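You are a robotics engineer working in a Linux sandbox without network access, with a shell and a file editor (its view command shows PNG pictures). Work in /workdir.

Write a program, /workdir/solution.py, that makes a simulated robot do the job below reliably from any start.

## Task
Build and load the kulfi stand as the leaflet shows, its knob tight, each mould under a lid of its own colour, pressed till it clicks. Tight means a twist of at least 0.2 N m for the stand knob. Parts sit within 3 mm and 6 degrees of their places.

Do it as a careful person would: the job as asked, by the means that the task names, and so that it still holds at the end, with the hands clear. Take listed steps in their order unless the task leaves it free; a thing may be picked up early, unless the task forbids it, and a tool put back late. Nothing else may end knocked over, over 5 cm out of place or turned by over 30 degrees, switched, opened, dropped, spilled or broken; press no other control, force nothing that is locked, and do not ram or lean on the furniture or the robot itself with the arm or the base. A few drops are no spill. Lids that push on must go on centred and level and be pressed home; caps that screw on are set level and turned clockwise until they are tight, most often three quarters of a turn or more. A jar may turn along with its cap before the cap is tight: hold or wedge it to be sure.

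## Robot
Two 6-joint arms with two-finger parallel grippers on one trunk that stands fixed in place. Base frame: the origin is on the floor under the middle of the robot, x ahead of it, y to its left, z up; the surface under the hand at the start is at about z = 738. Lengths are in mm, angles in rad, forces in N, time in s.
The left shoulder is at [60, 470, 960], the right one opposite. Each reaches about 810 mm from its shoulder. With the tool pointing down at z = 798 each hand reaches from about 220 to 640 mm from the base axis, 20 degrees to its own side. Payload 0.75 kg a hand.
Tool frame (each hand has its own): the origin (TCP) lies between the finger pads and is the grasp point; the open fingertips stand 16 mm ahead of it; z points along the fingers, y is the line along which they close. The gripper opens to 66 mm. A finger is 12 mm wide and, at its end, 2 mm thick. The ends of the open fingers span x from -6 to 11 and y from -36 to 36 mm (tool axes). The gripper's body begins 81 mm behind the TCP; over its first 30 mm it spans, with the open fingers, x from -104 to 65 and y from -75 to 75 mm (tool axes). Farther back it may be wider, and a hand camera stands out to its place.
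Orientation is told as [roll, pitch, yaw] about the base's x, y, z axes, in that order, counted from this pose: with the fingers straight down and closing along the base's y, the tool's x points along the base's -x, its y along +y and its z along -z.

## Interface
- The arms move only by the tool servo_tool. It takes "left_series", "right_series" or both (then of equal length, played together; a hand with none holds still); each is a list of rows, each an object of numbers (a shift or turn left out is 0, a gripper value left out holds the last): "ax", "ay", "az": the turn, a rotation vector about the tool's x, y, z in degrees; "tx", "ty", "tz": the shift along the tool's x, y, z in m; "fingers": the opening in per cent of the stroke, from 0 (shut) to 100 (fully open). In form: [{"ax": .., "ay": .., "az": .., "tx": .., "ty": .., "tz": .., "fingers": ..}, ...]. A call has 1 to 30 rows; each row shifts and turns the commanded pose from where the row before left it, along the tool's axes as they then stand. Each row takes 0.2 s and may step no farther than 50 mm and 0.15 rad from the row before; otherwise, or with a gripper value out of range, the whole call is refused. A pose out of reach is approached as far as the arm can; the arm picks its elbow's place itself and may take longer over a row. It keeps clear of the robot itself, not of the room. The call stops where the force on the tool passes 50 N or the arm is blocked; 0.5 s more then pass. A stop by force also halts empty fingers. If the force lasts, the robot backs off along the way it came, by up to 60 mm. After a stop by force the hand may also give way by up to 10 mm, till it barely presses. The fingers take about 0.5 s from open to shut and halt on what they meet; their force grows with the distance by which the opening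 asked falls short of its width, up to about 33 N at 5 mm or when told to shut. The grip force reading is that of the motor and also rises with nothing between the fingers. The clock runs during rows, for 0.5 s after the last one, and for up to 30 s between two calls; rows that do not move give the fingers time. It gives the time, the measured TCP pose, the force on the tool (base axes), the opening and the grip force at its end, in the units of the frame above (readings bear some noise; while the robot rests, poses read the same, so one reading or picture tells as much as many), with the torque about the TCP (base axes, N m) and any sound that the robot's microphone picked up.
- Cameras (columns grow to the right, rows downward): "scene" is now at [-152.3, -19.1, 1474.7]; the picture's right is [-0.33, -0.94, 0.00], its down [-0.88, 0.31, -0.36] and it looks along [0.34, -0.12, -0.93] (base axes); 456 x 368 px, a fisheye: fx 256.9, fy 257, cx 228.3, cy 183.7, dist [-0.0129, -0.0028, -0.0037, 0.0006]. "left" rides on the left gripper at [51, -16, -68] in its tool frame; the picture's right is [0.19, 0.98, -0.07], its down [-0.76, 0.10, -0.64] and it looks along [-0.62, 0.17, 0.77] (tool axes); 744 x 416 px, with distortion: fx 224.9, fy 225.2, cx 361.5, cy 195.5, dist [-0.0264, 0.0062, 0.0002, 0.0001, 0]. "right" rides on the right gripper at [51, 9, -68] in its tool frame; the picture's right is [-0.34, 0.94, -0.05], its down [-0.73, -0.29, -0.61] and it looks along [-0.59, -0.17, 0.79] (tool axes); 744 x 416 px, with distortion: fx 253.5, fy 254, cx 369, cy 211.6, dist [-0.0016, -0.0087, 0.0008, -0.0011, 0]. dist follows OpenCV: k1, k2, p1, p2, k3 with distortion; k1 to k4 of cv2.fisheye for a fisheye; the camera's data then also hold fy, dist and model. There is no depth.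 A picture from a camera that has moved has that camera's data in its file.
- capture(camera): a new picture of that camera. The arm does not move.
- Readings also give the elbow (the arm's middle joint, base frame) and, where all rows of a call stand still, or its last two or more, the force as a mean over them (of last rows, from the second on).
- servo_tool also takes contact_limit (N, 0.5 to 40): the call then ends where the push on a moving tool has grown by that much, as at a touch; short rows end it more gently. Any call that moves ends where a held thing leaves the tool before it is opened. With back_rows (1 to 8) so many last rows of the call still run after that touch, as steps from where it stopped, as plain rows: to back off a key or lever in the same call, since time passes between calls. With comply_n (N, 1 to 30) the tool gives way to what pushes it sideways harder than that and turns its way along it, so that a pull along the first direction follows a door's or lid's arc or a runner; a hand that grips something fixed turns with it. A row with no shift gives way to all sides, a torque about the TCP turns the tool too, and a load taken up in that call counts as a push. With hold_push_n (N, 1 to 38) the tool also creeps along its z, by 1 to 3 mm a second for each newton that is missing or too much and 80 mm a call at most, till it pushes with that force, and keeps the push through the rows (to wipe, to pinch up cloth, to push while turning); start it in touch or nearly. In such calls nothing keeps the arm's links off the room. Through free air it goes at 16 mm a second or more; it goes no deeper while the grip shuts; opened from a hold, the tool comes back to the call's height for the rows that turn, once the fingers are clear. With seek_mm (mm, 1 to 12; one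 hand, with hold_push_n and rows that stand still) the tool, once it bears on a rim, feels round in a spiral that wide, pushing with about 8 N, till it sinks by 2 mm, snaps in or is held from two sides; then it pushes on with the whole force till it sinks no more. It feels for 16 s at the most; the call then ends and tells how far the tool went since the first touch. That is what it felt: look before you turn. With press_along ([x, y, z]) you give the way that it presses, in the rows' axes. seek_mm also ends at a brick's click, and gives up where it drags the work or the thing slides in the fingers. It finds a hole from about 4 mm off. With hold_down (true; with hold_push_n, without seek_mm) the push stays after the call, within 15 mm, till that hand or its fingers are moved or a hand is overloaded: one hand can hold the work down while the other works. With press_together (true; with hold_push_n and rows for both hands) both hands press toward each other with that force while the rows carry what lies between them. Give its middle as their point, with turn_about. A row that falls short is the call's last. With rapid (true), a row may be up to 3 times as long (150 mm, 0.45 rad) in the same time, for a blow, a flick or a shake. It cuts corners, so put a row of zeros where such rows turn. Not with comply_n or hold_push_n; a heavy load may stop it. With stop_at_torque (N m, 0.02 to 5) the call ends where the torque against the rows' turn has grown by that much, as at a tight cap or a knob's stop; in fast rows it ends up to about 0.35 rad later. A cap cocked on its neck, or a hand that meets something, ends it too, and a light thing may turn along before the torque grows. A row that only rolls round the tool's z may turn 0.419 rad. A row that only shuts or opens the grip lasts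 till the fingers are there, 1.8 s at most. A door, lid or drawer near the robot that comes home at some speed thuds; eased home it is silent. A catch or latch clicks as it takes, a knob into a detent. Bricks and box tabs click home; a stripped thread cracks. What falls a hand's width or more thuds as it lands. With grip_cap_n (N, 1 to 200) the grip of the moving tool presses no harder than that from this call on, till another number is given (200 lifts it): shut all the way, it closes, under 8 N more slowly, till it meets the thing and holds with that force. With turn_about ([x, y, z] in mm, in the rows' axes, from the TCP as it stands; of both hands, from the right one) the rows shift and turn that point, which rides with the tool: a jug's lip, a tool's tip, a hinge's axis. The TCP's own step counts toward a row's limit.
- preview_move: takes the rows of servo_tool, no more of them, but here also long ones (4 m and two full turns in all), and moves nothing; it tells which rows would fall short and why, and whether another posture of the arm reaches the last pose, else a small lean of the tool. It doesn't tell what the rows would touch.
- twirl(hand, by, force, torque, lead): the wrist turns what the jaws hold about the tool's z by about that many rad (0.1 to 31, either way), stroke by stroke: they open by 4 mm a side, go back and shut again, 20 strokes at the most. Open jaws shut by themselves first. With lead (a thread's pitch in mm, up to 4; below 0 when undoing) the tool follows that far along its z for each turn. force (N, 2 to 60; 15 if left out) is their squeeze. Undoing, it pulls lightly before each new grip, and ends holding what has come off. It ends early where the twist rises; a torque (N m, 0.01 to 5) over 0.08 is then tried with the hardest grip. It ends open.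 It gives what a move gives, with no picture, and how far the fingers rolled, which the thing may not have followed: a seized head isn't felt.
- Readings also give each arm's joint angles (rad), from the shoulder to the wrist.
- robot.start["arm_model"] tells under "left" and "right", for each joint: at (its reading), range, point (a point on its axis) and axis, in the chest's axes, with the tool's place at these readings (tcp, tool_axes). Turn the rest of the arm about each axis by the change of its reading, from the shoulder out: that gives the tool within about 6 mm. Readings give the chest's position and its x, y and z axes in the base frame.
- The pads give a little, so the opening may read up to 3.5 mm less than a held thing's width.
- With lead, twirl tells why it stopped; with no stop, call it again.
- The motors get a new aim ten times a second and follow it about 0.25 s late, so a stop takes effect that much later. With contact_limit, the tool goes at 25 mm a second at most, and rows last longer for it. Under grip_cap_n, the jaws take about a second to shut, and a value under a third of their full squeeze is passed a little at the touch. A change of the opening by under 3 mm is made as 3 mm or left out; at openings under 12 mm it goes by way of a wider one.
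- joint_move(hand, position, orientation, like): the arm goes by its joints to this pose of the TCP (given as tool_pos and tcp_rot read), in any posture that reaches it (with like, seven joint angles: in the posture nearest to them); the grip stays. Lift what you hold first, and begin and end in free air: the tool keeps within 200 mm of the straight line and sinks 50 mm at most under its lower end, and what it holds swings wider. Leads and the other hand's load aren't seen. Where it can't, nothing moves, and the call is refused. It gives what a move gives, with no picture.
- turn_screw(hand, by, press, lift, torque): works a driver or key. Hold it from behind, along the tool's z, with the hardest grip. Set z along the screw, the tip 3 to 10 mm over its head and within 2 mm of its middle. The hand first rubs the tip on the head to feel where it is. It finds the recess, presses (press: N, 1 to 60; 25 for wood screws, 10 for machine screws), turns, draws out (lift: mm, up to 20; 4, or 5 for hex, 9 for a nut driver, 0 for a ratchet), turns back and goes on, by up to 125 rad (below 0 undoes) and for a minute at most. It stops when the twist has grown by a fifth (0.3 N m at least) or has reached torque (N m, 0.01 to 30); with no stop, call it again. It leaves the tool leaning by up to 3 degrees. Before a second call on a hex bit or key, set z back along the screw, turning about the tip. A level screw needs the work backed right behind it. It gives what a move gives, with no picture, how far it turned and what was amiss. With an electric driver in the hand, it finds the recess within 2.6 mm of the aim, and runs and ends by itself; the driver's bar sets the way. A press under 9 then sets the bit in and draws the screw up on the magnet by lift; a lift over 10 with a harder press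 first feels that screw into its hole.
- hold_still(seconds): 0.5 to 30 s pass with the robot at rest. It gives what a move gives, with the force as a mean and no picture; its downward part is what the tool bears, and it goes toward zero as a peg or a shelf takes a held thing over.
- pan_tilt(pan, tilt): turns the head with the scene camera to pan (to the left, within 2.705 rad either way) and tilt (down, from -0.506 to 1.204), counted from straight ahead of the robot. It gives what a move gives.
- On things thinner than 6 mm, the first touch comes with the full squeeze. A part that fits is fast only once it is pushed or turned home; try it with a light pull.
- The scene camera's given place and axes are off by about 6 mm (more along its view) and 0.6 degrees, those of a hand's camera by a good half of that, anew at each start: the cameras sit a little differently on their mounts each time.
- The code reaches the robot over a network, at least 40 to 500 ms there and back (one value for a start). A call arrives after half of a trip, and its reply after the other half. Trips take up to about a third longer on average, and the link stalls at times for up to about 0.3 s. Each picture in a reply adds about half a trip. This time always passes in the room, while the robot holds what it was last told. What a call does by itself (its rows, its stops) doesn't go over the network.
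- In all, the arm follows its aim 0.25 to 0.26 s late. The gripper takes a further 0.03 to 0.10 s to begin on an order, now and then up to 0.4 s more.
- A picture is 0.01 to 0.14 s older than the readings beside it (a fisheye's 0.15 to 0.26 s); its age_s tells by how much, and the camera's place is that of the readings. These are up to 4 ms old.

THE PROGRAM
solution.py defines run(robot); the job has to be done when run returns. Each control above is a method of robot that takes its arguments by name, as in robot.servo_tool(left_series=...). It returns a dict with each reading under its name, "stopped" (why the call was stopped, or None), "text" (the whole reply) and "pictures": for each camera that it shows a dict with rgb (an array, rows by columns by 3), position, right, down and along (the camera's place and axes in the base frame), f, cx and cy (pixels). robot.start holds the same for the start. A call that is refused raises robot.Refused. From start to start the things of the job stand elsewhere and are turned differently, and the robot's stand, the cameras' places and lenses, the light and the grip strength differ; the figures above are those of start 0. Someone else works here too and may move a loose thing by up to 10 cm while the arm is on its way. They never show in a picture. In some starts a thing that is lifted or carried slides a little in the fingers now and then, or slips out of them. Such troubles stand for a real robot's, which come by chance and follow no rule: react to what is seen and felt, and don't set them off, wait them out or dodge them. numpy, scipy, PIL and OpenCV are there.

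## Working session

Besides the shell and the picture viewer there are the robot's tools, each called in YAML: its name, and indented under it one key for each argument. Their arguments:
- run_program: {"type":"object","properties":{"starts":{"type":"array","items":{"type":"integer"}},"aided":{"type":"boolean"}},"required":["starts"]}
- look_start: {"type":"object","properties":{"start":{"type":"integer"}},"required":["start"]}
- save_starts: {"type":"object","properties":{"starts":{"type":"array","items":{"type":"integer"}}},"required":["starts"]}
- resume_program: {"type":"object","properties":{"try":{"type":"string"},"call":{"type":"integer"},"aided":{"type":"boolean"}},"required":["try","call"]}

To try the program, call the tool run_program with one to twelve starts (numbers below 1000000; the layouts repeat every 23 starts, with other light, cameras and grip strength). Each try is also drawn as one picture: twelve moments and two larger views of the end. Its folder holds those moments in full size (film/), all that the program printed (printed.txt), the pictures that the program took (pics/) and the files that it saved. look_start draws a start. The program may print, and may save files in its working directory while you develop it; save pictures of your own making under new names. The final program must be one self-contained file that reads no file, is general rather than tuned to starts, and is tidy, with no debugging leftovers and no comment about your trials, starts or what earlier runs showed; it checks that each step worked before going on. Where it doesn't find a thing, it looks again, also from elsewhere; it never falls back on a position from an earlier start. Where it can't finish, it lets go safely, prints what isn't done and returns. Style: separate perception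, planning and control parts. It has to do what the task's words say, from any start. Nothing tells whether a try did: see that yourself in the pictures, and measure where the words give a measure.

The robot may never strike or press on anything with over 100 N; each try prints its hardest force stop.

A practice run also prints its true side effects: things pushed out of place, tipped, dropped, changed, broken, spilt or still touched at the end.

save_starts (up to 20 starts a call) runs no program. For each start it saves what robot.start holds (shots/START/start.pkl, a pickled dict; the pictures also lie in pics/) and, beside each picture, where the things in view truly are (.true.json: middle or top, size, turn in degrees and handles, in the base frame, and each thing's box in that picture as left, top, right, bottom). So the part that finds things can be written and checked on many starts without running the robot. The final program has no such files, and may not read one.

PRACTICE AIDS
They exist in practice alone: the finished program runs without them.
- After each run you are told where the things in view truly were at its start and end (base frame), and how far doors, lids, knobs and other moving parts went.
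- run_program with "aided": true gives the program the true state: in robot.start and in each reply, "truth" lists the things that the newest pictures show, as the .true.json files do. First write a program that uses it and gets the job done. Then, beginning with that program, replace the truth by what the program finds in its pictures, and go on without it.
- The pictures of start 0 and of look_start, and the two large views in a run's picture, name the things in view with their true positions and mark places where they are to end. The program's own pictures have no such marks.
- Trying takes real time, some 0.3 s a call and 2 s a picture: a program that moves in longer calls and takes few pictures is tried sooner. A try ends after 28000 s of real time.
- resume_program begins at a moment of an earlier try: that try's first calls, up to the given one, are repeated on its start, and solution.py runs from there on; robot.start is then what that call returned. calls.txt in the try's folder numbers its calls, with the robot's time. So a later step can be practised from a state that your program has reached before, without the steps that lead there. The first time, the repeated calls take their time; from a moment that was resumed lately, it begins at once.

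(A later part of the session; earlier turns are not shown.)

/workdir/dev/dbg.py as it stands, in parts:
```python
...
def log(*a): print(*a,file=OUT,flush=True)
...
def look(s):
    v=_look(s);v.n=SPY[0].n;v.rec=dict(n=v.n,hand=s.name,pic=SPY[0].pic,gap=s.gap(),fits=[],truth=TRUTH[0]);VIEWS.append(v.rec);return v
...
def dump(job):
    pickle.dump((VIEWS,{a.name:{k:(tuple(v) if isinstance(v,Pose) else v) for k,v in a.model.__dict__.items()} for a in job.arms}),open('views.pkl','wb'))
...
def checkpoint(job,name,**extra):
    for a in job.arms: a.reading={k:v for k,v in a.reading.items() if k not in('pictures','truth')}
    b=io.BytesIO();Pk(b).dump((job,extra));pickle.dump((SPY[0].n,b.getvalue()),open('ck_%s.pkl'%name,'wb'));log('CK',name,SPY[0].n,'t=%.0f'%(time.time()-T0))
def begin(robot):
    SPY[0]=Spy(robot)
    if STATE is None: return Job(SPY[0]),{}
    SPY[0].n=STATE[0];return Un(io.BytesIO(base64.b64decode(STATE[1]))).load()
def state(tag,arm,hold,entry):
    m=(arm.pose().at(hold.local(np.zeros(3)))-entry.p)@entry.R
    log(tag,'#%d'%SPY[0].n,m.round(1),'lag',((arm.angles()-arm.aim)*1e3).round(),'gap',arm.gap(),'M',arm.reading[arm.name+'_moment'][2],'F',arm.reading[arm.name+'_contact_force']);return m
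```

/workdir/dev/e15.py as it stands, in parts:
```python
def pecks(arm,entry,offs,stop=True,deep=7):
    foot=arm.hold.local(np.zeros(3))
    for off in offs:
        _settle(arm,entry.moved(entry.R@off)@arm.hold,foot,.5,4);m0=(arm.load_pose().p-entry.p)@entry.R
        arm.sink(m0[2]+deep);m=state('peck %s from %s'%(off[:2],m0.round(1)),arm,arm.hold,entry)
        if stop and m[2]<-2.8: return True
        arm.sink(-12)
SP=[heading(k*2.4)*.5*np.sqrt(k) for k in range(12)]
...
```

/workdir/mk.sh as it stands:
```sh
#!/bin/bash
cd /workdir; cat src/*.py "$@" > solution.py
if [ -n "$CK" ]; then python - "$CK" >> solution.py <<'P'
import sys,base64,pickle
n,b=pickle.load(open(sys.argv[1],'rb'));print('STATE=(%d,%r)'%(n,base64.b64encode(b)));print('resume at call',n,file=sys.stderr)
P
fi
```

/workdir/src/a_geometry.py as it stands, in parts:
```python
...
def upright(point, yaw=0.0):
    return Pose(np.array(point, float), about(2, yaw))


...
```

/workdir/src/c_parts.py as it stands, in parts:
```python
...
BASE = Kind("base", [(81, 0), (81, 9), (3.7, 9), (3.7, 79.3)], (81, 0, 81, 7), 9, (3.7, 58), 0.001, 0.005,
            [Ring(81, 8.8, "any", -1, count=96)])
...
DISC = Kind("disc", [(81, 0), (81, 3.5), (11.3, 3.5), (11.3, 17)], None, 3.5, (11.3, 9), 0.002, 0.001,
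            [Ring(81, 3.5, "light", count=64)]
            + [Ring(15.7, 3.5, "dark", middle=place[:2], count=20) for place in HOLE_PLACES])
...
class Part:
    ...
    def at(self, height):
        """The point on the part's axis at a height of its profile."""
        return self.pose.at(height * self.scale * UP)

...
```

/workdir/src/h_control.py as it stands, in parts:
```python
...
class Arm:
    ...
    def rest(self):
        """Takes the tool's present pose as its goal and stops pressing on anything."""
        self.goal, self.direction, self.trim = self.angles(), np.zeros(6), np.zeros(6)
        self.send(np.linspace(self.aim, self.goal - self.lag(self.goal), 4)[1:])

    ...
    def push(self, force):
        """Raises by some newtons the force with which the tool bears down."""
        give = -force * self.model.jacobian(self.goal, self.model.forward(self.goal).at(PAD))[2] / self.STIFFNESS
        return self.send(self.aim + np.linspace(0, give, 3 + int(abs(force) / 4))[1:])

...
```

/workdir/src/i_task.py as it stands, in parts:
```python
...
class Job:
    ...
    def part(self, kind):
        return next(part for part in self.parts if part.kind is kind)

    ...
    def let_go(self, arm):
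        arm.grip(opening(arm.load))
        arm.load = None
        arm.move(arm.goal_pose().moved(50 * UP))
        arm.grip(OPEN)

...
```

```bash
cd /workdir && cut -c1-190 runs/026_start9/out.txt | tail -n +14
```

```text
  fit recognise pink mould [302] sup 0.88 seen 0.96 p [327.1  85.5 757.4] d [-0.6 -0.4 -0.6] ax [0.1 0.2]
   T [([330.0, 85.0, 801.0], 1, [756.0, 847.0]), ([301.0, 35.0, 786.0], 0, [747.0, 825.0])]
== yellow mould 302
  fit recognise yellow mould [305, 308] sup 0.85 seen 1.00 p [567.4 354.2 755.4] d [-0.2 -0.2 -0.2] ax [0.5 0.1]
  fit recognise yellow mould [305, 308] sup 0.16 seen 0.93 p [619.1 298.4 755.2] d [ 1.6 -1.  -0.3] ax [ 0.7 -0.1]
  fit recognise yellow mould [305, 308] sup 0.41 seen 0.26 p [495.2 277.  759.7] d [0.1 7.6 4.1] ax [ 0.  -0.2]
  fit recognise yellow mould [311] sup 0.77 seen 1.00 p [567.4 354.8 756.1] d [-1.   0.6  0.7] ax [ 0.2 -0.4]
  fit recognise yellow mould [305, 308, 311] sup 0.80 seen 1.00 p [567.5 354.5 755.3] d [-0.9  0.3 -0.1] ax [ 0.3 -0.2]
  settle #315 tries 3 [ 0.24  0.47 -0.57] trim [-1.  1.  0.  2.  3. -2.]
lean 0.5560287185221761
  fit find_hold yellow mould [320] sup 0.67 seen 0.76 p [356.9  38.4 823.5] d [-0.3  0.6  0.1] ax [1.1 0. ]
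  fit recognise stand [320] sup 0.86 seen 0.22 p [298.4  35.5 749.1] d [-0.  -0.2  0. ] ax [ 0.  -0.1]
  settle #322 tries 2 [-0.17 -0.3   0.15] trim [ 0.  0. -1.  1.  3. -2.]
seated #323 [ 0.4  1.1 -0.9] lag [-2.  6. -5.  1. 10. -4.] gap 37.2 M 0.0 F [1.4, -2.1, 6.0]
  fit recognise stand [328] sup 0.70 seen 0.25 p [297.9  35.3 749.1] d [-0.5 -0.2  0. ] ax [0.1 0. ]
  fit recognise yellow mould [328] sup 0.82 seen 0.96 p [357.2  35.  756.6] d [ 0.7 -2.4 -1.4] ax [-0.7  1. ]
   T [([360.0, 37.0, 801.0], 1, [756.0, 847.0]), ([301.0, 35.0, 786.0], 0, [747.0, 825.0])]
== green mould 328
  fit recognise green mould [331, 334] sup 0.98 seen 1.00 p [546.  217.  755.3] d [-0.2  0.5 -0.5] ax [0.1 0. ]
  fit recognise green mould [331, 334] sup 0.22 seen 0.94 p [616.5 243.5 755. ] d [ 0.3 -0.5 -0.7] ax [0. 0.]
  fit recognise green mould [331, 334] sup 0.18 seen 0.31 p [548.  329.1 757.4] d [1.8 0.1 1.7] ax [0.3 0.2]
  fit recognise green mould [337] sup 0.87 seen 1.00 p [546.2 216.4 756. ] d [ 0.2 -0.6  0.7] ax [-0.1  0.3]
  fit recognise green mould [331, 334, 337] sup 0.93 seen 1.00 p [546.2 216.9 755.3] d [ 0.2 -0.1 -0. ] ax [ 0. -0.]
  settle #341 tries 3 [ 0.72 -0.33  0.77] trim [ 1. -2.  3. -2.  1.  2.]
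lean 0.12463874572244672
  fit find_hold green mould [346] sup 0.79 seen 0.78 p [327.9 -13.1 821.1] d [-0.7 -0.2  0.2] ax [0.2 0.3]
  fit recognise stand [346] sup 0.86 seen 0.29 p [298.   35.1 749.1] d [ 0.1 -0.2  0. ] ax [0.1 0. ]
  settle #348 tries 2 [0.68 0.41 0.69] trim [-0. -1. -1.  3.  4.  2.]
seated #349 [ 0.5 -0.9 -0.9] lag [-0.  4.  1. -7.  2.  3.] gap 37.6 M -0.01 F [4.8, -9.4, 10.5]
  fit recognise stand [354] sup 0.87 seen 0.38 p [297.9  35.  749.1] d [-0.1 -0.1  0. ] ax [ 0.2 -0. ]
  fit recognise green mould [354] sup 0.92 seen 0.96 p [327.8 -14.5 756.9] d [-0.9 -0.3 -1.1] ax [0.4 0.2]
   T [([332.0, -14.0, 801.0], 0, [756.0, 846.0]), ([301.0, 35.0, 786.0], 0, [747.0, 825.0])]
CK moulds 354 t=125
== pink lid 354
  fit recognise pink lid [357, 360] sup 0.94 seen 1.00 p [427.2 303.5 755. ] d [-0.5  0.3 -1. ] ax [-0.4  0.2]
  fit recognise pink lid [357, 360] sup 0.16 seen 0.62 p [477.8 266.  756.2] d [ 0.1 -4.6  0.2] ax [-9.9 -9.9]
  fit recognise pink lid [357, 360] sup 0.06 seen 0.24 p [409.1 419.  755.7] d [ 1.4 -1.6 -0.3] ax [-0.9 -0.6]
  fit recognise pink lid [363] sup 0.97 seen 1.00 p [427.  303.7 755.7] d [-0.2  0.2  0.7] ax [-1.9  0.6]
  fit recognise pink lid [357, 360, 363] sup 0.96 seen 1.00 p [427.1 303.6 755.1] d [-0.   0.1  0.1] ax [-0.4  0.4]
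  settle #366 tries 2 [ 1.01 -0.1   1.2 ] trim [ 1.  1.  4. -0.  1. -1.]
  fit find_hold pink lid [371] sup 0.91 seen 0.64 p [370.1 121.6 871.1] d [0.  0.7 1. ] ax [ 1.1 -0.8]
  fit recognise stand [371] sup 0.66 seen 0.34 p [299.1  36.  749.1] d [1.2 1.  0. ] ax [ 0. -0.]
  fit recognise pink mould [371] sup 0.86 seen 0.96 p [328.8  85.2 758. ] d [ 1.6 -0.   0. ] ax [-0.8  0.7]
CK lid0 373 t=151
peck [-2.77  1.14] from [-1.8  1.4  3.7] #378 [-3.4  1.5 -0.4] lag [  0. -12.   5.  -4.  -4.   1.] gap 11.6 M 0.03 F [-3.5, 5.7, 7.8]
peck [2.66 0.97] from [3.3 0.6 3.3] #382 [ 2.4  1.1 -0.4] lag [ -1. -10.  -0.  -2.  -0.   1.] gap 11.6 M 0.03 F [-0.8, -1.4, 9.0]
peck [-1.22 -2.35] from [-0.7 -2.1  1.9] #387 [-2.3 -1.1 -5.3] lag [-2.  3.  3.  2. -2. -1.] gap 11.6 M -0.01 F [0.2, -0.7, 4.4]
peck [-0.64  2.37] from [0.1 1.8 3. ] #390 [-0.3  2.3 -0.2] lag [-1. -9.  1. -2. -3. -5.] gap 11.6 M 0.02 F [-0.8, -0.5, 9.9]
peck [ 1.89 -1.2 ] from [ 2.1 -1.7  2.9] #393 [ 1.  -0.7 -0.4] lag [ -1. -11.   5.  -3.  -2.  -1.] gap 11.6 M 0.0 F [-2.5, 0.5, 10.0]
peck [-1.97 -0.35] from [-0.8 -0.5  3.8] #396 [-2.  -0.  -0.5] lag [ -1. -11.   1.  -2.  -2.   1.] gap 11.6 M 0.0 F [-2.2, 2.7, 8.6]
peck [1.05 1.37] from [1.7 1.1 3.3] #401 [ 0.1  2.  -0.4] lag [-0. -9.  2. -4. -1.  2.] gap 11.6 M 0.0 F [-1.9, 1.5, 10.6]
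peck [ 0.12 -1.41] from [ 1.3 -1.8  3.3] #406 [-0.9 -0.1 -5.8] lag [ 1.  2.  3. -3. -5.  3.] gap 11.6 M -0.05 F [-2.6, 2.7, 5.6]
peck [-0.74  0.68] from [-0.1  0.2  2.9] #409 [-0.5  1.1 -0.6] lag [ 1. -7.  2. -4. -4.  2.] gap 11.6 M 0.03 F [-3.3, 2.5, 9.2]
peck [0. 0.] from [ 0.7 -0.4  4.3] #413 [-1.6  0.9 -5.8] lag [ 1.  2.  3. -5. -5.  4.] gap 11.6 M 0.0 F [-7.9, 9.9, 4.5]
  fit find_hold pink lid [415] sup 0.83 seen 0.64 p [327.3  88.3 850.1] d [-0.1  0.1  0.1] ax [ 0.1 -0.1]
   T [([330.0, 88.0, 859.0], 1, [848.0, 869.0]), ([329.0, 85.0, 801.0], 0, [756.0, 846.0]), ([301.0, 35.0, 786.0], 0, [747.0, 825.0])]
press 4 #416 [0.2 1.2 2. ] lag [ 3. 41.  1.  0. -6.  6.] gap 11.6 M 0.01 F [8.9, -12.5, -1.0]
press 8 #417 [-0.9  0.7  1.3] lag [ 2. 34. -2.  1. -5.  4.] gap 11.6 M -0.01 F [6.1, -9.5, -0.7]
press 12 #418 [-2.3  1.3 -0.1] lag [ 2. 27. -2.  4. -6.  4.] gap 11.6 M -0.03 F [5.1, -8.4, 1.3]
press 16 #419 [-3.1  0.7 -0.5] lag [ 3. 21. -6.  2. -6.  4.] gap 11.6 M -0.05 F [3.5, -5.3, 3.3]
press 20 #420 [-3.1  0.9 -0.6] lag [  4.  13. -10.   3.  -8.   2.] gap 11.6 M -0.02 F [6.2, -7.2, 6.9]
press 24 #421 [-3.1  0.7 -0.8] lag [  5.   5. -13.   5. -10.   4.] gap 11.6 M 0.0 F [9.2, -11.8, 12.2]
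press 28 #422 [-3.7  0.5 -1. ] lag [  5.  -3. -16.   6. -11.   3.] gap 11.6 M 0.02 F [8.2, -11.7, 16.4]
press 32 #423 [-5.1  0.4 -1.6] lag [  5.  -9. -19.   6.  -8.   2.] gap 11.6 M 0.04 F [9.0, -10.2, 18.8]
press 36 #424 [-5.4  0.4 -1.8] lag [  5. -17. -22.   7. -10.   2.] gap 11.6 M -0.02 F [8.4, -9.9, 20.3]
press 40 #425 [-6.3  0.7 -2.6] lag [  7. -25. -23.   7. -11.   4.] gap 11.6 M -0.01 F [7.1, -7.6, 22.6]
  fit find_hold pink lid [426] sup 0.80 seen 0.56 p [323.   89.5 850.2] d [ 0.4 -0.4  4.6] ax [ 6.4 -6.4]
  fit recognise stand [431] sup 0.62 seen 0.34 p [298.4  35.7 749.1] d [-0.7 -0.3  0. ] ax [ 0.1 -0. ]
  fit recognise pink lid [431] sup 0.97 seen 0.89 p [327.3  84.3 841.2] d [-0.2  0.2  0.7] ax [-4.5  3.5]
   T [([329.0, 85.0, 851.0], 0, [841.0, 861.0]), ([301.0, 35.0, 786.0], 0, [747.0, 825.0])]
   T [([330.0, 85.0, 801.0], 0, [756.0, 846.0]), ([301.0, 35.0, 786.0], 0, [747.0, 825.0])]
== yellow lid 431
  fit recognise yellow lid [434, 437] sup 0.96 seen 1.00 p [403.  181.3 751.7] d [-0.2 -0.3 -1. ] ax [ -1.5 -11.1]
  fit recognise yellow lid [434, 437] sup 0.03 seen 0.53 p [509.6 233.7 753.1] d [ 1.4 -2.8  0.4] ax [ -0.8 -11.4]
  fit recognise yellow lid [434, 437] sup 0.06 seen 0.44 p [480.3 253.6 753.7] d [-0.4  2.1  1.1] ax [ -1.  -10.6]
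  fit recognise yellow lid [440] sup 0.86 seen 1.00 p [403.  181.5 752.5] d [-0.   0.3  0.8] ax [ -2.9 -11.8]
  fit recognise yellow lid [434, 437, 440] sup 0.93 seen 1.00 p [403.  181.4 751.9] d [0.  0.2 0.2] ax [ -1.7 -11.6]
  settle #444 tries 3 [-0.06 -0.33  0.28] trim [ 0.  1.  4.  0.  1. -1.]
  fit find_hold yellow lid [449] sup 0.95 seen 0.58 p [399.6  71.7 869. ] d [0.5 0.4 0.2] ax [0.1 0.1]
  fit recognise stand [449] sup 0.71 seen 0.19 p [299.   35.7 749.1] d [ 0.5 -0.1  0. ] ax [0.2 0.1]
  fit recognise yellow mould [449] sup 0.82 seen 0.96 p [357.6  36.9 758. ] d [1.  0.1 0. ] ax [-0.5  0.2]
CK lid1 451 t=313
peck [0. 0.] from [ 1.  -1.   5.6] #454 [ 0.4  0.1 -1.9] lag [-0. -6.  2. -5. -2.  3.] gap 11.6 M -0.01 F [-7.8, 9.6, 6.9]
  fit find_hold yellow lid [456] sup 0.80 seen 0.56 p [356.9  36.7 853.7] d [-0.6 -0.8  2.9] ax [13.9  0.2]
   T [([361.0, 38.0, 860.0], 1, [850.0, 870.0]), ([360.0, 37.0, 801.0], 1, [756.0, 847.0]), ([301.0, 35.0, 786.0], 0, [747.0, 825.0])]
press 4 #457 [1.3 0.7 2.6] lag [-1. 39.  5.  3. -6.  1.] gap 11.6 M 0.01 F [9.9, -11.6, -1.3]
press 8 #458 [-0.7  1.6  1.3] lag [-0. 31.  5.  1. -4.  3.] gap 11.6 M -0.03 F [4.1, -4.5, -0.8]
press 12 #459 [-2.1  2.3 -1.2] lag [-0. 23.  8. -0. -8.  3.] gap 11.6 M 0.02 F [3.7, -5.1, 4.3]
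press 16 #460 [-1.9  2.6 -1.2] lag [ 1. 15.  3.  2. -8.  3.] gap 11.6 M -0.02 F [10.2, -14.5, 7.2]
press 20 #461 [-2.   3.  -1.2] lag [ 2.  6. -1.  2. -7.  3.] gap 11.6 M -0.02 F [1.3, -1.8, 7.6]
press 24 #462 [-1.9  2.4 -1.4] lag [ 2. -1. -5.  4. -9.  3.] gap 11.6 M -0.02 F [6.1, -8.0, 9.6]
press 28 #463 [-3.8  2.2 -2.4] lag [ 1. -9. -7. -0. -8.  5.] gap 11.6 M 0.02 F [9.7, -14.1, 16.0]
press 32 #464 [-3.7  2.  -2.5] lag [  1. -18. -11.   2. -11.   3.] gap 11.6 M -0.03 F [9.5, -13.2, 19.5]
press 36 #465 [-4.3  2.4 -2.6] lag [  1. -25. -17.   4.  -6.   2.] gap 11.6 M -0.06 F [6.9, -8.5, 19.3]
press 40 #466 [-4.3  1.9 -2.9] lag [  1. -35. -18.   4. -12.   4.] gap 11.6 M -0.02 F [9.7, -12.9, 25.0]
  fit find_hold yellow lid [467] sup 0.90 seen 0.56 p [353.3  39.7 850.1] d [ 0.2 -0.2  5.1] ax [ 6.6 -7. ]
  fit recognise stand [472] sup 0.56 seen 0.26 p [298.4  35.  749.1] d [-0.6  1.4  0. ] ax [ 0.1 -0.1]
  fit recognise yellow lid [472] sup 0.89 seen 0.97 p [356.   36.6 841.5] d [-0.8  0.4  1. ] ax [ 5.7 -6.8]
   T [([359.0, 37.0, 851.0], 0, [841.0, 861.0]), ([301.0, 35.0, 786.0], 0, [747.0, 825.0])]
   T [([359.0, 37.0, 801.0], 0, [756.0, 846.0]), ([301.0, 35.0, 786.0], 0, [747.0, 825.0])]
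== green lid 472
  fit recognise green lid [475, 478] sup 0.90 seen 1.00 p [400.  375.9 751.9] d [ 0.   0.3 -0.2] ax [-10.6   2.5]
  fit recognise green lid [475, 478] sup 0.00 seen 0.00 p [509.9 345.6 752.2] d [ 0. -0.  0.] ax [-11.    1.2]
  fit recognise green lid [475, 478] sup 0.16 seen 0.44 p [487.7 329.4 754.5] d [7.7 1.3 2.3] ax [-15.8   1.8]
  fit recognise green lid [481] sup 1.00 seen 1.00 p [399.3 375.7 752. ] d [-0.7 -0.2  0.1] ax [-10.7   2.1]
  fit recognise green lid [475, 478, 481] sup 0.86 seen 1.00 p [399.9 375.9 751.8] d [-0.1 -0.1 -0.1] ax [-10.3   1.9]
  settle #485 tries 3 [ 0.14  0.5  -0.14] trim [-2.  4.  3.  4.  4. -8.]
  fit find_hold green lid [490] sup 1.00 seen 0.61 p [375.8  15.1 868.6] d [0.1 0.9 0.9] ax [0.7 0.5]
  fit recognise stand [490] sup 0.65 seen 0.12 p [299.1  35.4 749.1] d [ 0.1 -0.3  0. ] ax [ 0. -0.]
  fit recognise green mould [490] sup 0.80 seen 0.96 p [329.  -12.6 758. ] d [-0.1  0.1  0. ] ax [ 0.1 -0.2]
CK lid2 492 t=382
peck [2 0] from [ 2.5 -0.4  5.5] #497 [ 1.3  0.5 -1.1] lag [-3. -8.  2. -2.  5. -1.] gap 11.6 M 0.01 F [-10.3, 17.7, 6.8]
  fit find_hold green lid [499] sup 0.90 seen 0.58 p [330.7 -13.  855.7] d [-0.7  0.6  4.6] ax [11.1 -8.5]
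   T [([335.0, -14.0, 860.0], 1, [850.0, 871.0]), ([332.0, -14.0, 801.0], 0, [756.0, 846.0]), ([301.0, 35.0, 786.0], 0, [747.0, 825.0])]
press 4 #500 [1.5 0.9 1.3] lag [-1. 40.  9. -1. -4.  0.] gap 11.6 M 0.04 F [11.4, -22.5, 0.6]
press 8 #501 [ 0.8  0.9 -0.3] lag [-1. 32.  9.  2. -7. -0.] gap 11.6 M 0.04 F [10.1, -17.9, 1.1]
press 12 #502 [-0.6  0.5 -1.2] lag [-1. 25.  4.  2. -3.  0.] gap 11.6 M 0.01 F [0.9, -3.4, 1.4]
press 16 #503 [-0.4 -0.  -1.4] lag [ -0.  13.   6.   0. -10.  -0.] gap 11.6 M 0.02 F [11.2, -21.5, 9.0]
press 20 #504 [-0.4 -0.2 -1.4] lag [-1.  5.  0.  4. -9. -0.] gap 11.6 M -0.02 F [6.9, -11.7, 7.6]
press 24 #505 [-1.2 -0.6 -1.9] lag [ -0.  -6.   2.   3. -13.  -2.] gap 11.6 M -0.03 F [10.3, -19.4, 14.2]
press 28 #506 [-1.5 -1.7 -2.2] lag [  0. -14.  -3.   1. -13.  -1.] gap 11.6 M 0.0 F [7.2, -12.3, 15.0]
press 32 #507 [-1.7 -1.7 -2.2] lag [ -0. -21. -11.   4.  -9.  -1.] gap 11.6 M 0.0 F [7.7, -14.7, 18.2]
press 36 #508 [-1.7 -2.  -2.3] lag [  1. -32. -12.   3. -13.  -1.] gap 11.6 M 0.07 F [10.9, -18.6, 23.1]
press 40 #509 [-2.  -2.  -2.5] lag [  3. -41. -13.   1. -15.  -1.] gap 11.6 M 0.02 F [0.5, 0.3, 21.3]
  fit find_hold green lid [510] sup 0.90 seen 0.56 p [326.  -12.6 850. ] d [-0.1  0.2  4.5] ax [ 8.8 -7.1]
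  fit recognise stand [515] sup 0.53 seen 0.23 p [298.5  35.4 749.1] d [-2.6 -0.   0. ] ax [0.2 0.1]
  fit recognise green lid [515] sup 1.00 seen 1.00 p [328.6 -12.8 840.5] d [-0.4  0.2 -0. ] ax [ 0.1 -1.7]
   T [([332.0, -13.0, 851.0], 0, [841.0, 861.0]), ([301.0, 35.0, 786.0], 0, [747.0, 825.0])]
   T [([331.0, -13.0, 801.0], 0, [756.0, 846.0]), ([301.0, 35.0, 786.0], 0, [747.0, 825.0])]
```

```bash
cd /workdir
head -8 dev/e15.py > dev/e16.py && cat >> dev/e16.py <<'E'
def run(robot):
    job,X=begin(robot)
    try:
        arm=job.left;disc=job.part(DISC);base=job.part(BASE);u=base.scale;part=arm.load;entry=X['entry']
        mould=next(p for p in job.stand.parts if p.colour==part.colour)
        def tr(*P): arm.look();log('   T',[(t['centre'],t['tilt'],t['foot_top_z']) for t in map(truth_of,(*P,base)) if t])
        assert pecks(arm,entry,SP,True,7)
        arm.rest();state('rest',arm,arm.hold,entry);checkpoint(job,'in',entry=entry)
        for F in range(4,57,4):
            tx=arm.push(4);state('press %d'%F,arm,arm.hold,entry)
            if 'click' in tx: break
        tr(part,mould)
        arm.rest();state('rest',arm,arm.hold,entry);part.pose=upright(mould.at(84));job.let_go(arm);tr(part,mould)
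    except Exception: log(traceback.format_exc())
    dump(job)
E
CK=runs/026_start9/ck_lid0.pkl ./mk.sh dev/dbg.py dev/e16.py
```

```text
resume at call 373
```

resume_program:
  try: "026_start9"
  call: 373
  aided: true

```text
start 9: the program ran to its end; ended at 826 s after 17 calls; force stops 1, the hardest at 50 N; side effects: kulfi lid5 is still touched; picture: runs/027_start9/film.png
truly, at the start (base frame, mm): kulfi stand base middle [470.0, 22.0, 786.0], turned -99.0 degrees; spacer tube middle [438.0, -325.0, 775.0], turned -62.0 degrees; mould holder disc middle [553.0, -266.0, 763.0], turned 160.0 degrees; pistachio kulfi mould middle [634.0, 346.0, 799.0], turned 69.0 degrees; mango kulfi mould middle [559.0, 287.0, 799.0], turned -170.0 degrees; rose kulfi mould middle [613.0, 208.0, 799.0], turned -102.0 degrees; pistachio kulfi mould middle [549.0, 218.0, 799.0], turned -121.0 degrees; mango kulfi mould middle [570.0, 355.0, 799.0], turned 100.0 degrees; rose kulfi mould middle [623.0, 277.0, 799.0], turned 146.0 degrees; stand knob middle [379.0, -231.0, 766.0], turned -69.0 degrees; green mould lid middle [399.0, 376.0, 761.0], turned 144.0 degrees; yellow mould lid middle [494.0, 229.0, 764.0], turned 14.0 degrees; pink mould lid middle [490.0, 287.0, 764.0], turned 22.0 degrees; green mould lid middle [496.0, 357.0, 764.0], turned -115.0 degrees; yellow mould lid middle [405.0, 180.0, 761.0], turned -25.0 degrees; pink mould lid middle [429.0, 304.0, 764.0], turned -1.0 degrees
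truly, at the end (base frame, mm): kulfi stand base middle [301.0, 35.0, 786.0], turned -110.0 degrees; mould holder disc middle [301.0, 35.0, 806.0], turned -179.0 degrees; pistachio kulfi mould middle [633.0, 346.0, 799.0], turned 69.0 degrees; mango kulfi mould middle [558.0, 287.0, 799.0], turned -170.0 degrees; pistachio kulfi mould middle [332.0, -14.0, 801.0], turned -68.0 degrees; mango kulfi mould middle [360.0, 37.0, 801.0], turned 63.0 degrees; rose kulfi mould middle [328.0, 87.0, 801.0], turned 108.0 degrees; stand knob middle [301.0, 35.0, 827.0], turned 28.0 degrees; green mould lid middle [398.0, 376.0, 761.0], turned 144.0 degrees; yellow mould lid middle [493.0, 229.0, 764.0], turned 15.0 degrees; pink mould lid middle [489.0, 288.0, 764.0], turned 22.0 degrees; green mould lid middle [495.0, 357.0, 764.0], turned -114.0 degrees; yellow mould lid middle [405.0, 180.0, 761.0], turned -24.0 degrees; pink mould lid middle [328.0, 87.0, 850.0], turned -30.0 degrees; mould board middle [535.0, 290.0, 764.0], turned -98.0 degrees; lid board middle [503.0, -258.0, 759.0], turned -86.0 degrees
```

```bash
cd /workdir && cut -c1-290 runs/027_start9/out.txt
```

```text
peck [0. 0.] from [ 1.2 -0.8  4.7] #376 [-0.7  0.9 -5.7] lag [-3. -1.  4.  1. -4. -6.] gap 11.6 M 0.0 F [-3.2, 2.8, 6.4]
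rest #377 [-1.3  1.1 -5.8] lag [-0. 25.  8. -0.  1. -0.] gap 11.6 M 0.02 F [-1.3, 0.7, -0.5]
CK in 377 t=140
press 4 #378 [-0.8 -0.1 -5.7] lag [-1. 18.  2.  2. -0.  1.] gap 11.6 M -0.06 F [-0.2, -1.3, 0.3]
press 8 #379 [-1.2 -0.8 -5.5] lag [-0. 10. -2. -0. -1.  3.] gap 11.6 M 0.0 F [3.8, -7.1, 4.4]
   #380 servo_tool: heard: snap
press 12 #380 [-2.2 -0.7 -6.9] lag [-1.  2.  0.  4. -7.  2.] gap 11.6 M -0.03 F [7.2, -10.3, 9.0]
press 16 #381 [-2.3 -1.  -6.9] lag [ 0. -4. -6.  3. -5. -2.] gap 11.6 M 0.0 F [7.1, -9.3, 12.2]
press 20 #382 [-2.7 -0.9 -6.9] lag [ -0. -12. -10.   7.  -4.  -2.] gap 11.6 M -0.02 F [5.2, -6.5, 14.4]
press 24 #383 [-2.6 -0.6 -7. ] lag [  2. -19. -14.   7.  -4.  -1.] gap 11.6 M -0.02 F [6.7, -7.3, 16.5]
press 28 #384 [-2.6 -0.5 -7.1] lag [  4. -28. -15.   7.  -7.   3.] gap 11.6 M 0.0 F [5.5, -5.3, 21.5]
press 32 #385 [-2.8 -0.5 -7.1] lag [  4. -36. -19.  11.  -7.   3.] gap 11.6 M -0.06 F [10.4, -13.5, 28.0]
press 36 #386 [-3.  -0.8 -7. ] lag [  6. -43. -23.   9.  -7.   3.] gap 11.6 M -0.03 F [8.0, -6.4, 27.6]
press 40 #387 [-3.1 -0.8 -7. ] lag [  6. -50. -29.  10.  -5.   4.] gap 11.6 M -0.02 F [13.8, -14.2, 35.5]
press 44 #388 [-3.2 -0.9 -7.1] lag [  7. -58. -32.  12.  -7.   6.] gap 11.6 M -0.01 F [14.5, -16.3, 40.1]
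press 48 #389 [-3.2 -0.9 -7.1] lag [ 10. -64. -37.  10.  -5.   5.] gap 11.6 M -0.05 F [14.6, -15.4, 40.9]
   #390 servo_tool: stops so far: 1, the hardest at 50 N / stopped in row 3 (left hand): the force on the tool passed its limit at 50 N (the readings are from after the stop); the commanded pose is now the measured one
Traceback (most recent call last):
  File "solution.py", line 1359, in run
    tx=arm.push(4);state('press %d'%F,arm,arm.hold,entry)
  File "solution.py", line 1128, in push
    return self.send(self.aim + np.linspace(0, give, 3 + int(abs(force) / 4))[1:])
           ~~~~~~~~~^^^^^^^^^^^^^^^^^^^^^^^^^^^^^^^^^^^^^^^^^^^^^^^^^^^^^^^^^^^^^^
  File "solution.py", line 1063, in send
    raise Trouble(f"the {self.name} arm stopped: {self.reading['stopped'] or 'out of reach'}")
<run_path>.Trouble: the left arm stopped: stopped in row 3 (left hand): the force on the tool passed its limit at 50 N (the readings are from after the stop); the commanded pose is now the measured one
```

```bash
cd /workdir
cat dev/t10.py; head -c 600 runs/020_start9/out.txt; echo; grep -n "^\[(" runs/024_start9/out.txt | tail -4; tail -22 runs/024_start9/out.txt | cut -c1-150; sed -n 1,14p dev/e6.py
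```

```text
from show import *
for r in sys.argv[1:]:
    V,M=load(r)
    for h,m in M.items(): print(r,h,(m.errors[:6]*1e3).round(),m.errors[6:9].round(1),m.errors[9:12].round(2),(m.errors[12:]*1e3).round(1),m.mount_shift.round(1))
    for n,v in V.items():
        F=[f for f in v.rec['fits'] if f[0] and f[3]>.6]
        if F and v.rec['truth']:
            p=part_of(F[-1]);c=[t for t in v.rec['truth'] if t['name'].endswith(p.kind.name)]
            if c:
                t=min(c,key=lambda t:length(np.array(t['centre'])-p.pose.p));print(n,v.rec['hand'],p,p.pose.p.round(1),t['centre'],t['foot_top_z'])
[None, ['pink', 'yellow', 'green', 'pink', 'yellow', 'green'], None, ['pink', 'yellow', 'green', 'pink', 'yellow', 'green'], None, None, ['pink', 'yellow', 'green', 'pink', 'yellow', 'green'], None, None, ['pink', 'yellow', 'green', 'pink', 'yellow', 'green'], None, None, None, None, ['pink', 'yellow', 'green', 'pink', 'yellow', 'green'], None] [ 434.85 -325.35  755.41]
CK survey 60 t=90
  fit recognise base [63, 66] sup 0.90 seen 0.85 p [467.3  20.9 748.4] d [-0.3 -0.3  0.1] ax [0. 0.]
  fit recognise base [63, 66] sup 0.30 seen 0.65 p [468.5 -65.  750.9] d [-4.1  3.8  2.6] ax [0. 0.]
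  fit r
21:[([305.0, 33.0, 827.0], 64.0, 814.0), ([305.0, 33.0, 806.0], -172.0, 798.0), ([305.0, 33.0, 786.0], -103.0, 747.0)]
25:[([301.0, 35.0, 827.0], 53.0, 814.0), ([301.0, 35.0, 806.0], -179.0, 798.0), ([301.0, 35.0, 786.0], -110.0, 747.0)]
34:[([301.0, 35.0, 827.0], 40.0, 814.0), ([301.0, 35.0, 806.0], -179.0, 798.0), ([301.0, 35.0, 786.0], -110.0, 747.0)]
42:[([301.0, 35.0, 827.0], 28.0, 814.0), ([301.0, 35.0, 806.0], -179.0, 798.0), ([301.0, 35.0, 786.0], -110.0, 747.0)]
[([301.0, 35.0, 827.0], 53.0, 814.0), ([301.0, 35.0, 806.0], -179.0, 798.0), ([301.0, 35.0, 786.0], -110.0, 747.0)]
anch #252 [  6.5   0.9 -16.6] lag [ 7. 14.  6.  2.  1. -8.] gap 24.5 M 0.11 F [-6.4, -8.8, 1.5]
CK snug 252 t=87
turn 0.02 #253 [  6.5   1.  -16.6] lag [  6.  16.   3.   3.   4. -16.] gap 24.5 M 0.21 F [-6.9, -9.7, 1.8]
turn 0.02 #254 [  6.6   1.  -16.6] lag [  7.  15.   4.   3.   4. -17.] gap 24.5 M 0.28 F [-6.5, -9.9, 1.8]
turn 0.02 #255 [  6.7   1.  -16.6] lag [  6.  17.   2.   4.   5. -20.] gap 24.5 M 0.25 F [-3.6, -5.3, 0.9]
turn 0.03 #256 [  6.6   1.1 -16.6] lag [  7.  15.   4.   3.   3. -22.] gap 24.5 M 0.26 F [-5.9, -10.2, 0.0]
turn 0.05 #257 [  6.5   1.1 -16.6] lag [  7.  15.   5.   3.   3. -25.] gap 24.5 M 0.34 F [-6.4, -8.7, -0.1]
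turn 0.10 #258 [  6.4   1.1 -16.6] lag [  6.  16.   3.   4.   5. -32.] gap 24.5 M 0.44 F [-6.2, -10.1, 1.5]
[([301.0, 35.0, 827.0], 40.0, 814.0), ([301.0, 35.0, 806.0], -179.0, 798.0), ([301.0, 35.0, 786.0], -110.0, 747.0)]
press #260 [  6.5   1.2 -16.7] lag [  6. -20.  -9.   1.  -5. -23.] gap 24.5 M 0.36 F [6.4, 16.6, 19.5]
turn 0.02 #261 [  6.5   1.2 -16.7] lag [  6. -21.  -7.   2.  -7. -36.] gap 24.5 M 0.41 F [-3.7, -5.6, 13.5]
turn 0.02 #262 [  6.5   1.2 -16.7] lag [  6. -21.  -7.   2.  -7. -35.] gap 24.5 M 0.51 F [-4.4, -5.9, 13.9]
turn 0.02 #263 [  6.5   1.2 -16.7] lag [  6. -21.  -7.   2.  -7. -39.] gap 24.5 M 0.46 F [-3.0, -5.3, 12.2]
turn 0.03 #264 [  6.4   1.2 -16.7] lag [  6. -20.  -8.   1.  -6. -37.] gap 24.5 M 0.54 F [-3.2, -4.5, 12.5]
turn 0.05 #265 [  6.4   1.3 -16.7] lag [  6. -20. -10.   2.  -4. -44.] gap 24.5 M 0.58 F [-3.2, -5.7, 13.1]
turn 0.10 #266 [  6.4   1.3 -16.7] lag [  6. -21.  -8.   3.  -6. -53.] gap 24.5 M 0.71 F [-3.4, -5.4, 11.8]
[([301.0, 35.0, 827.0], 28.0, 814.0), ([301.0, 35.0, 806.0], -179.0, 798.0), ([301.0, 35.0, 786.0], -110.0, 747.0)]
rel #269 [  6.3   1.4 -16.6] lag [ 5. 11. 12.  6. -5.  5.] gap 24.5 M -0.06 F [0.0, 5.9, 3.4]
  fit recognise stand [273] sup 0.82 seen 0.54 p [298.7  34.9 749.1] d [ 0.3 -0.9  0. ] ax [0.2 0. ]
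  fit recognise knob [273] sup 0.81 seen 1.00 p [300.1  34.8 818.3] d [ 1.4 -0.   2. ] ax [-0.1  0. ]
CK built 276 t=117
import pickle
cn=dict(yell='yellow',mang='yellow',pink='pink',rose='pink',gree='green',pist='green')
def true_parts(T):
    u=sum(t['size'][0] for t in T if 'disc' in t['name'] or 'base' in t['name'])/2/162.2;out=[]
    for t in T:
        n=t['name'];k=LID if 'lid' in n else DISC if 'disc' in n else BASE if 'base' in n else TUBE if 'tube' in n else KNOB if 'knob' in n else MOULD
        p=Part(k,cn.get(n[:4]));p.scale=u;p.pose=upright(t['centre'][:2]+[t['foot_top_z'][0]],t['yaw']*DEG);p.tilt=t['tilt'];out.append(p)
    return out
def run(robot):
    arms={h:Arm(robot,h) for h in HANDS};log=[]
    robot.pan_tilt(pan=.05,tilt=.8)
    park={h:Pose(np.array([270,sg*440,1000.]),tool_axes(0)) for h,sg in zip(HANDS,(1,-1))}
    for h,a in arms.items(): a.follow([a.model.angles(park[h])])
    r=robot.capture(camera='scene');P=true_parts(r['truth']);log.append(('scene',r['pictures']['scene'],None))
```

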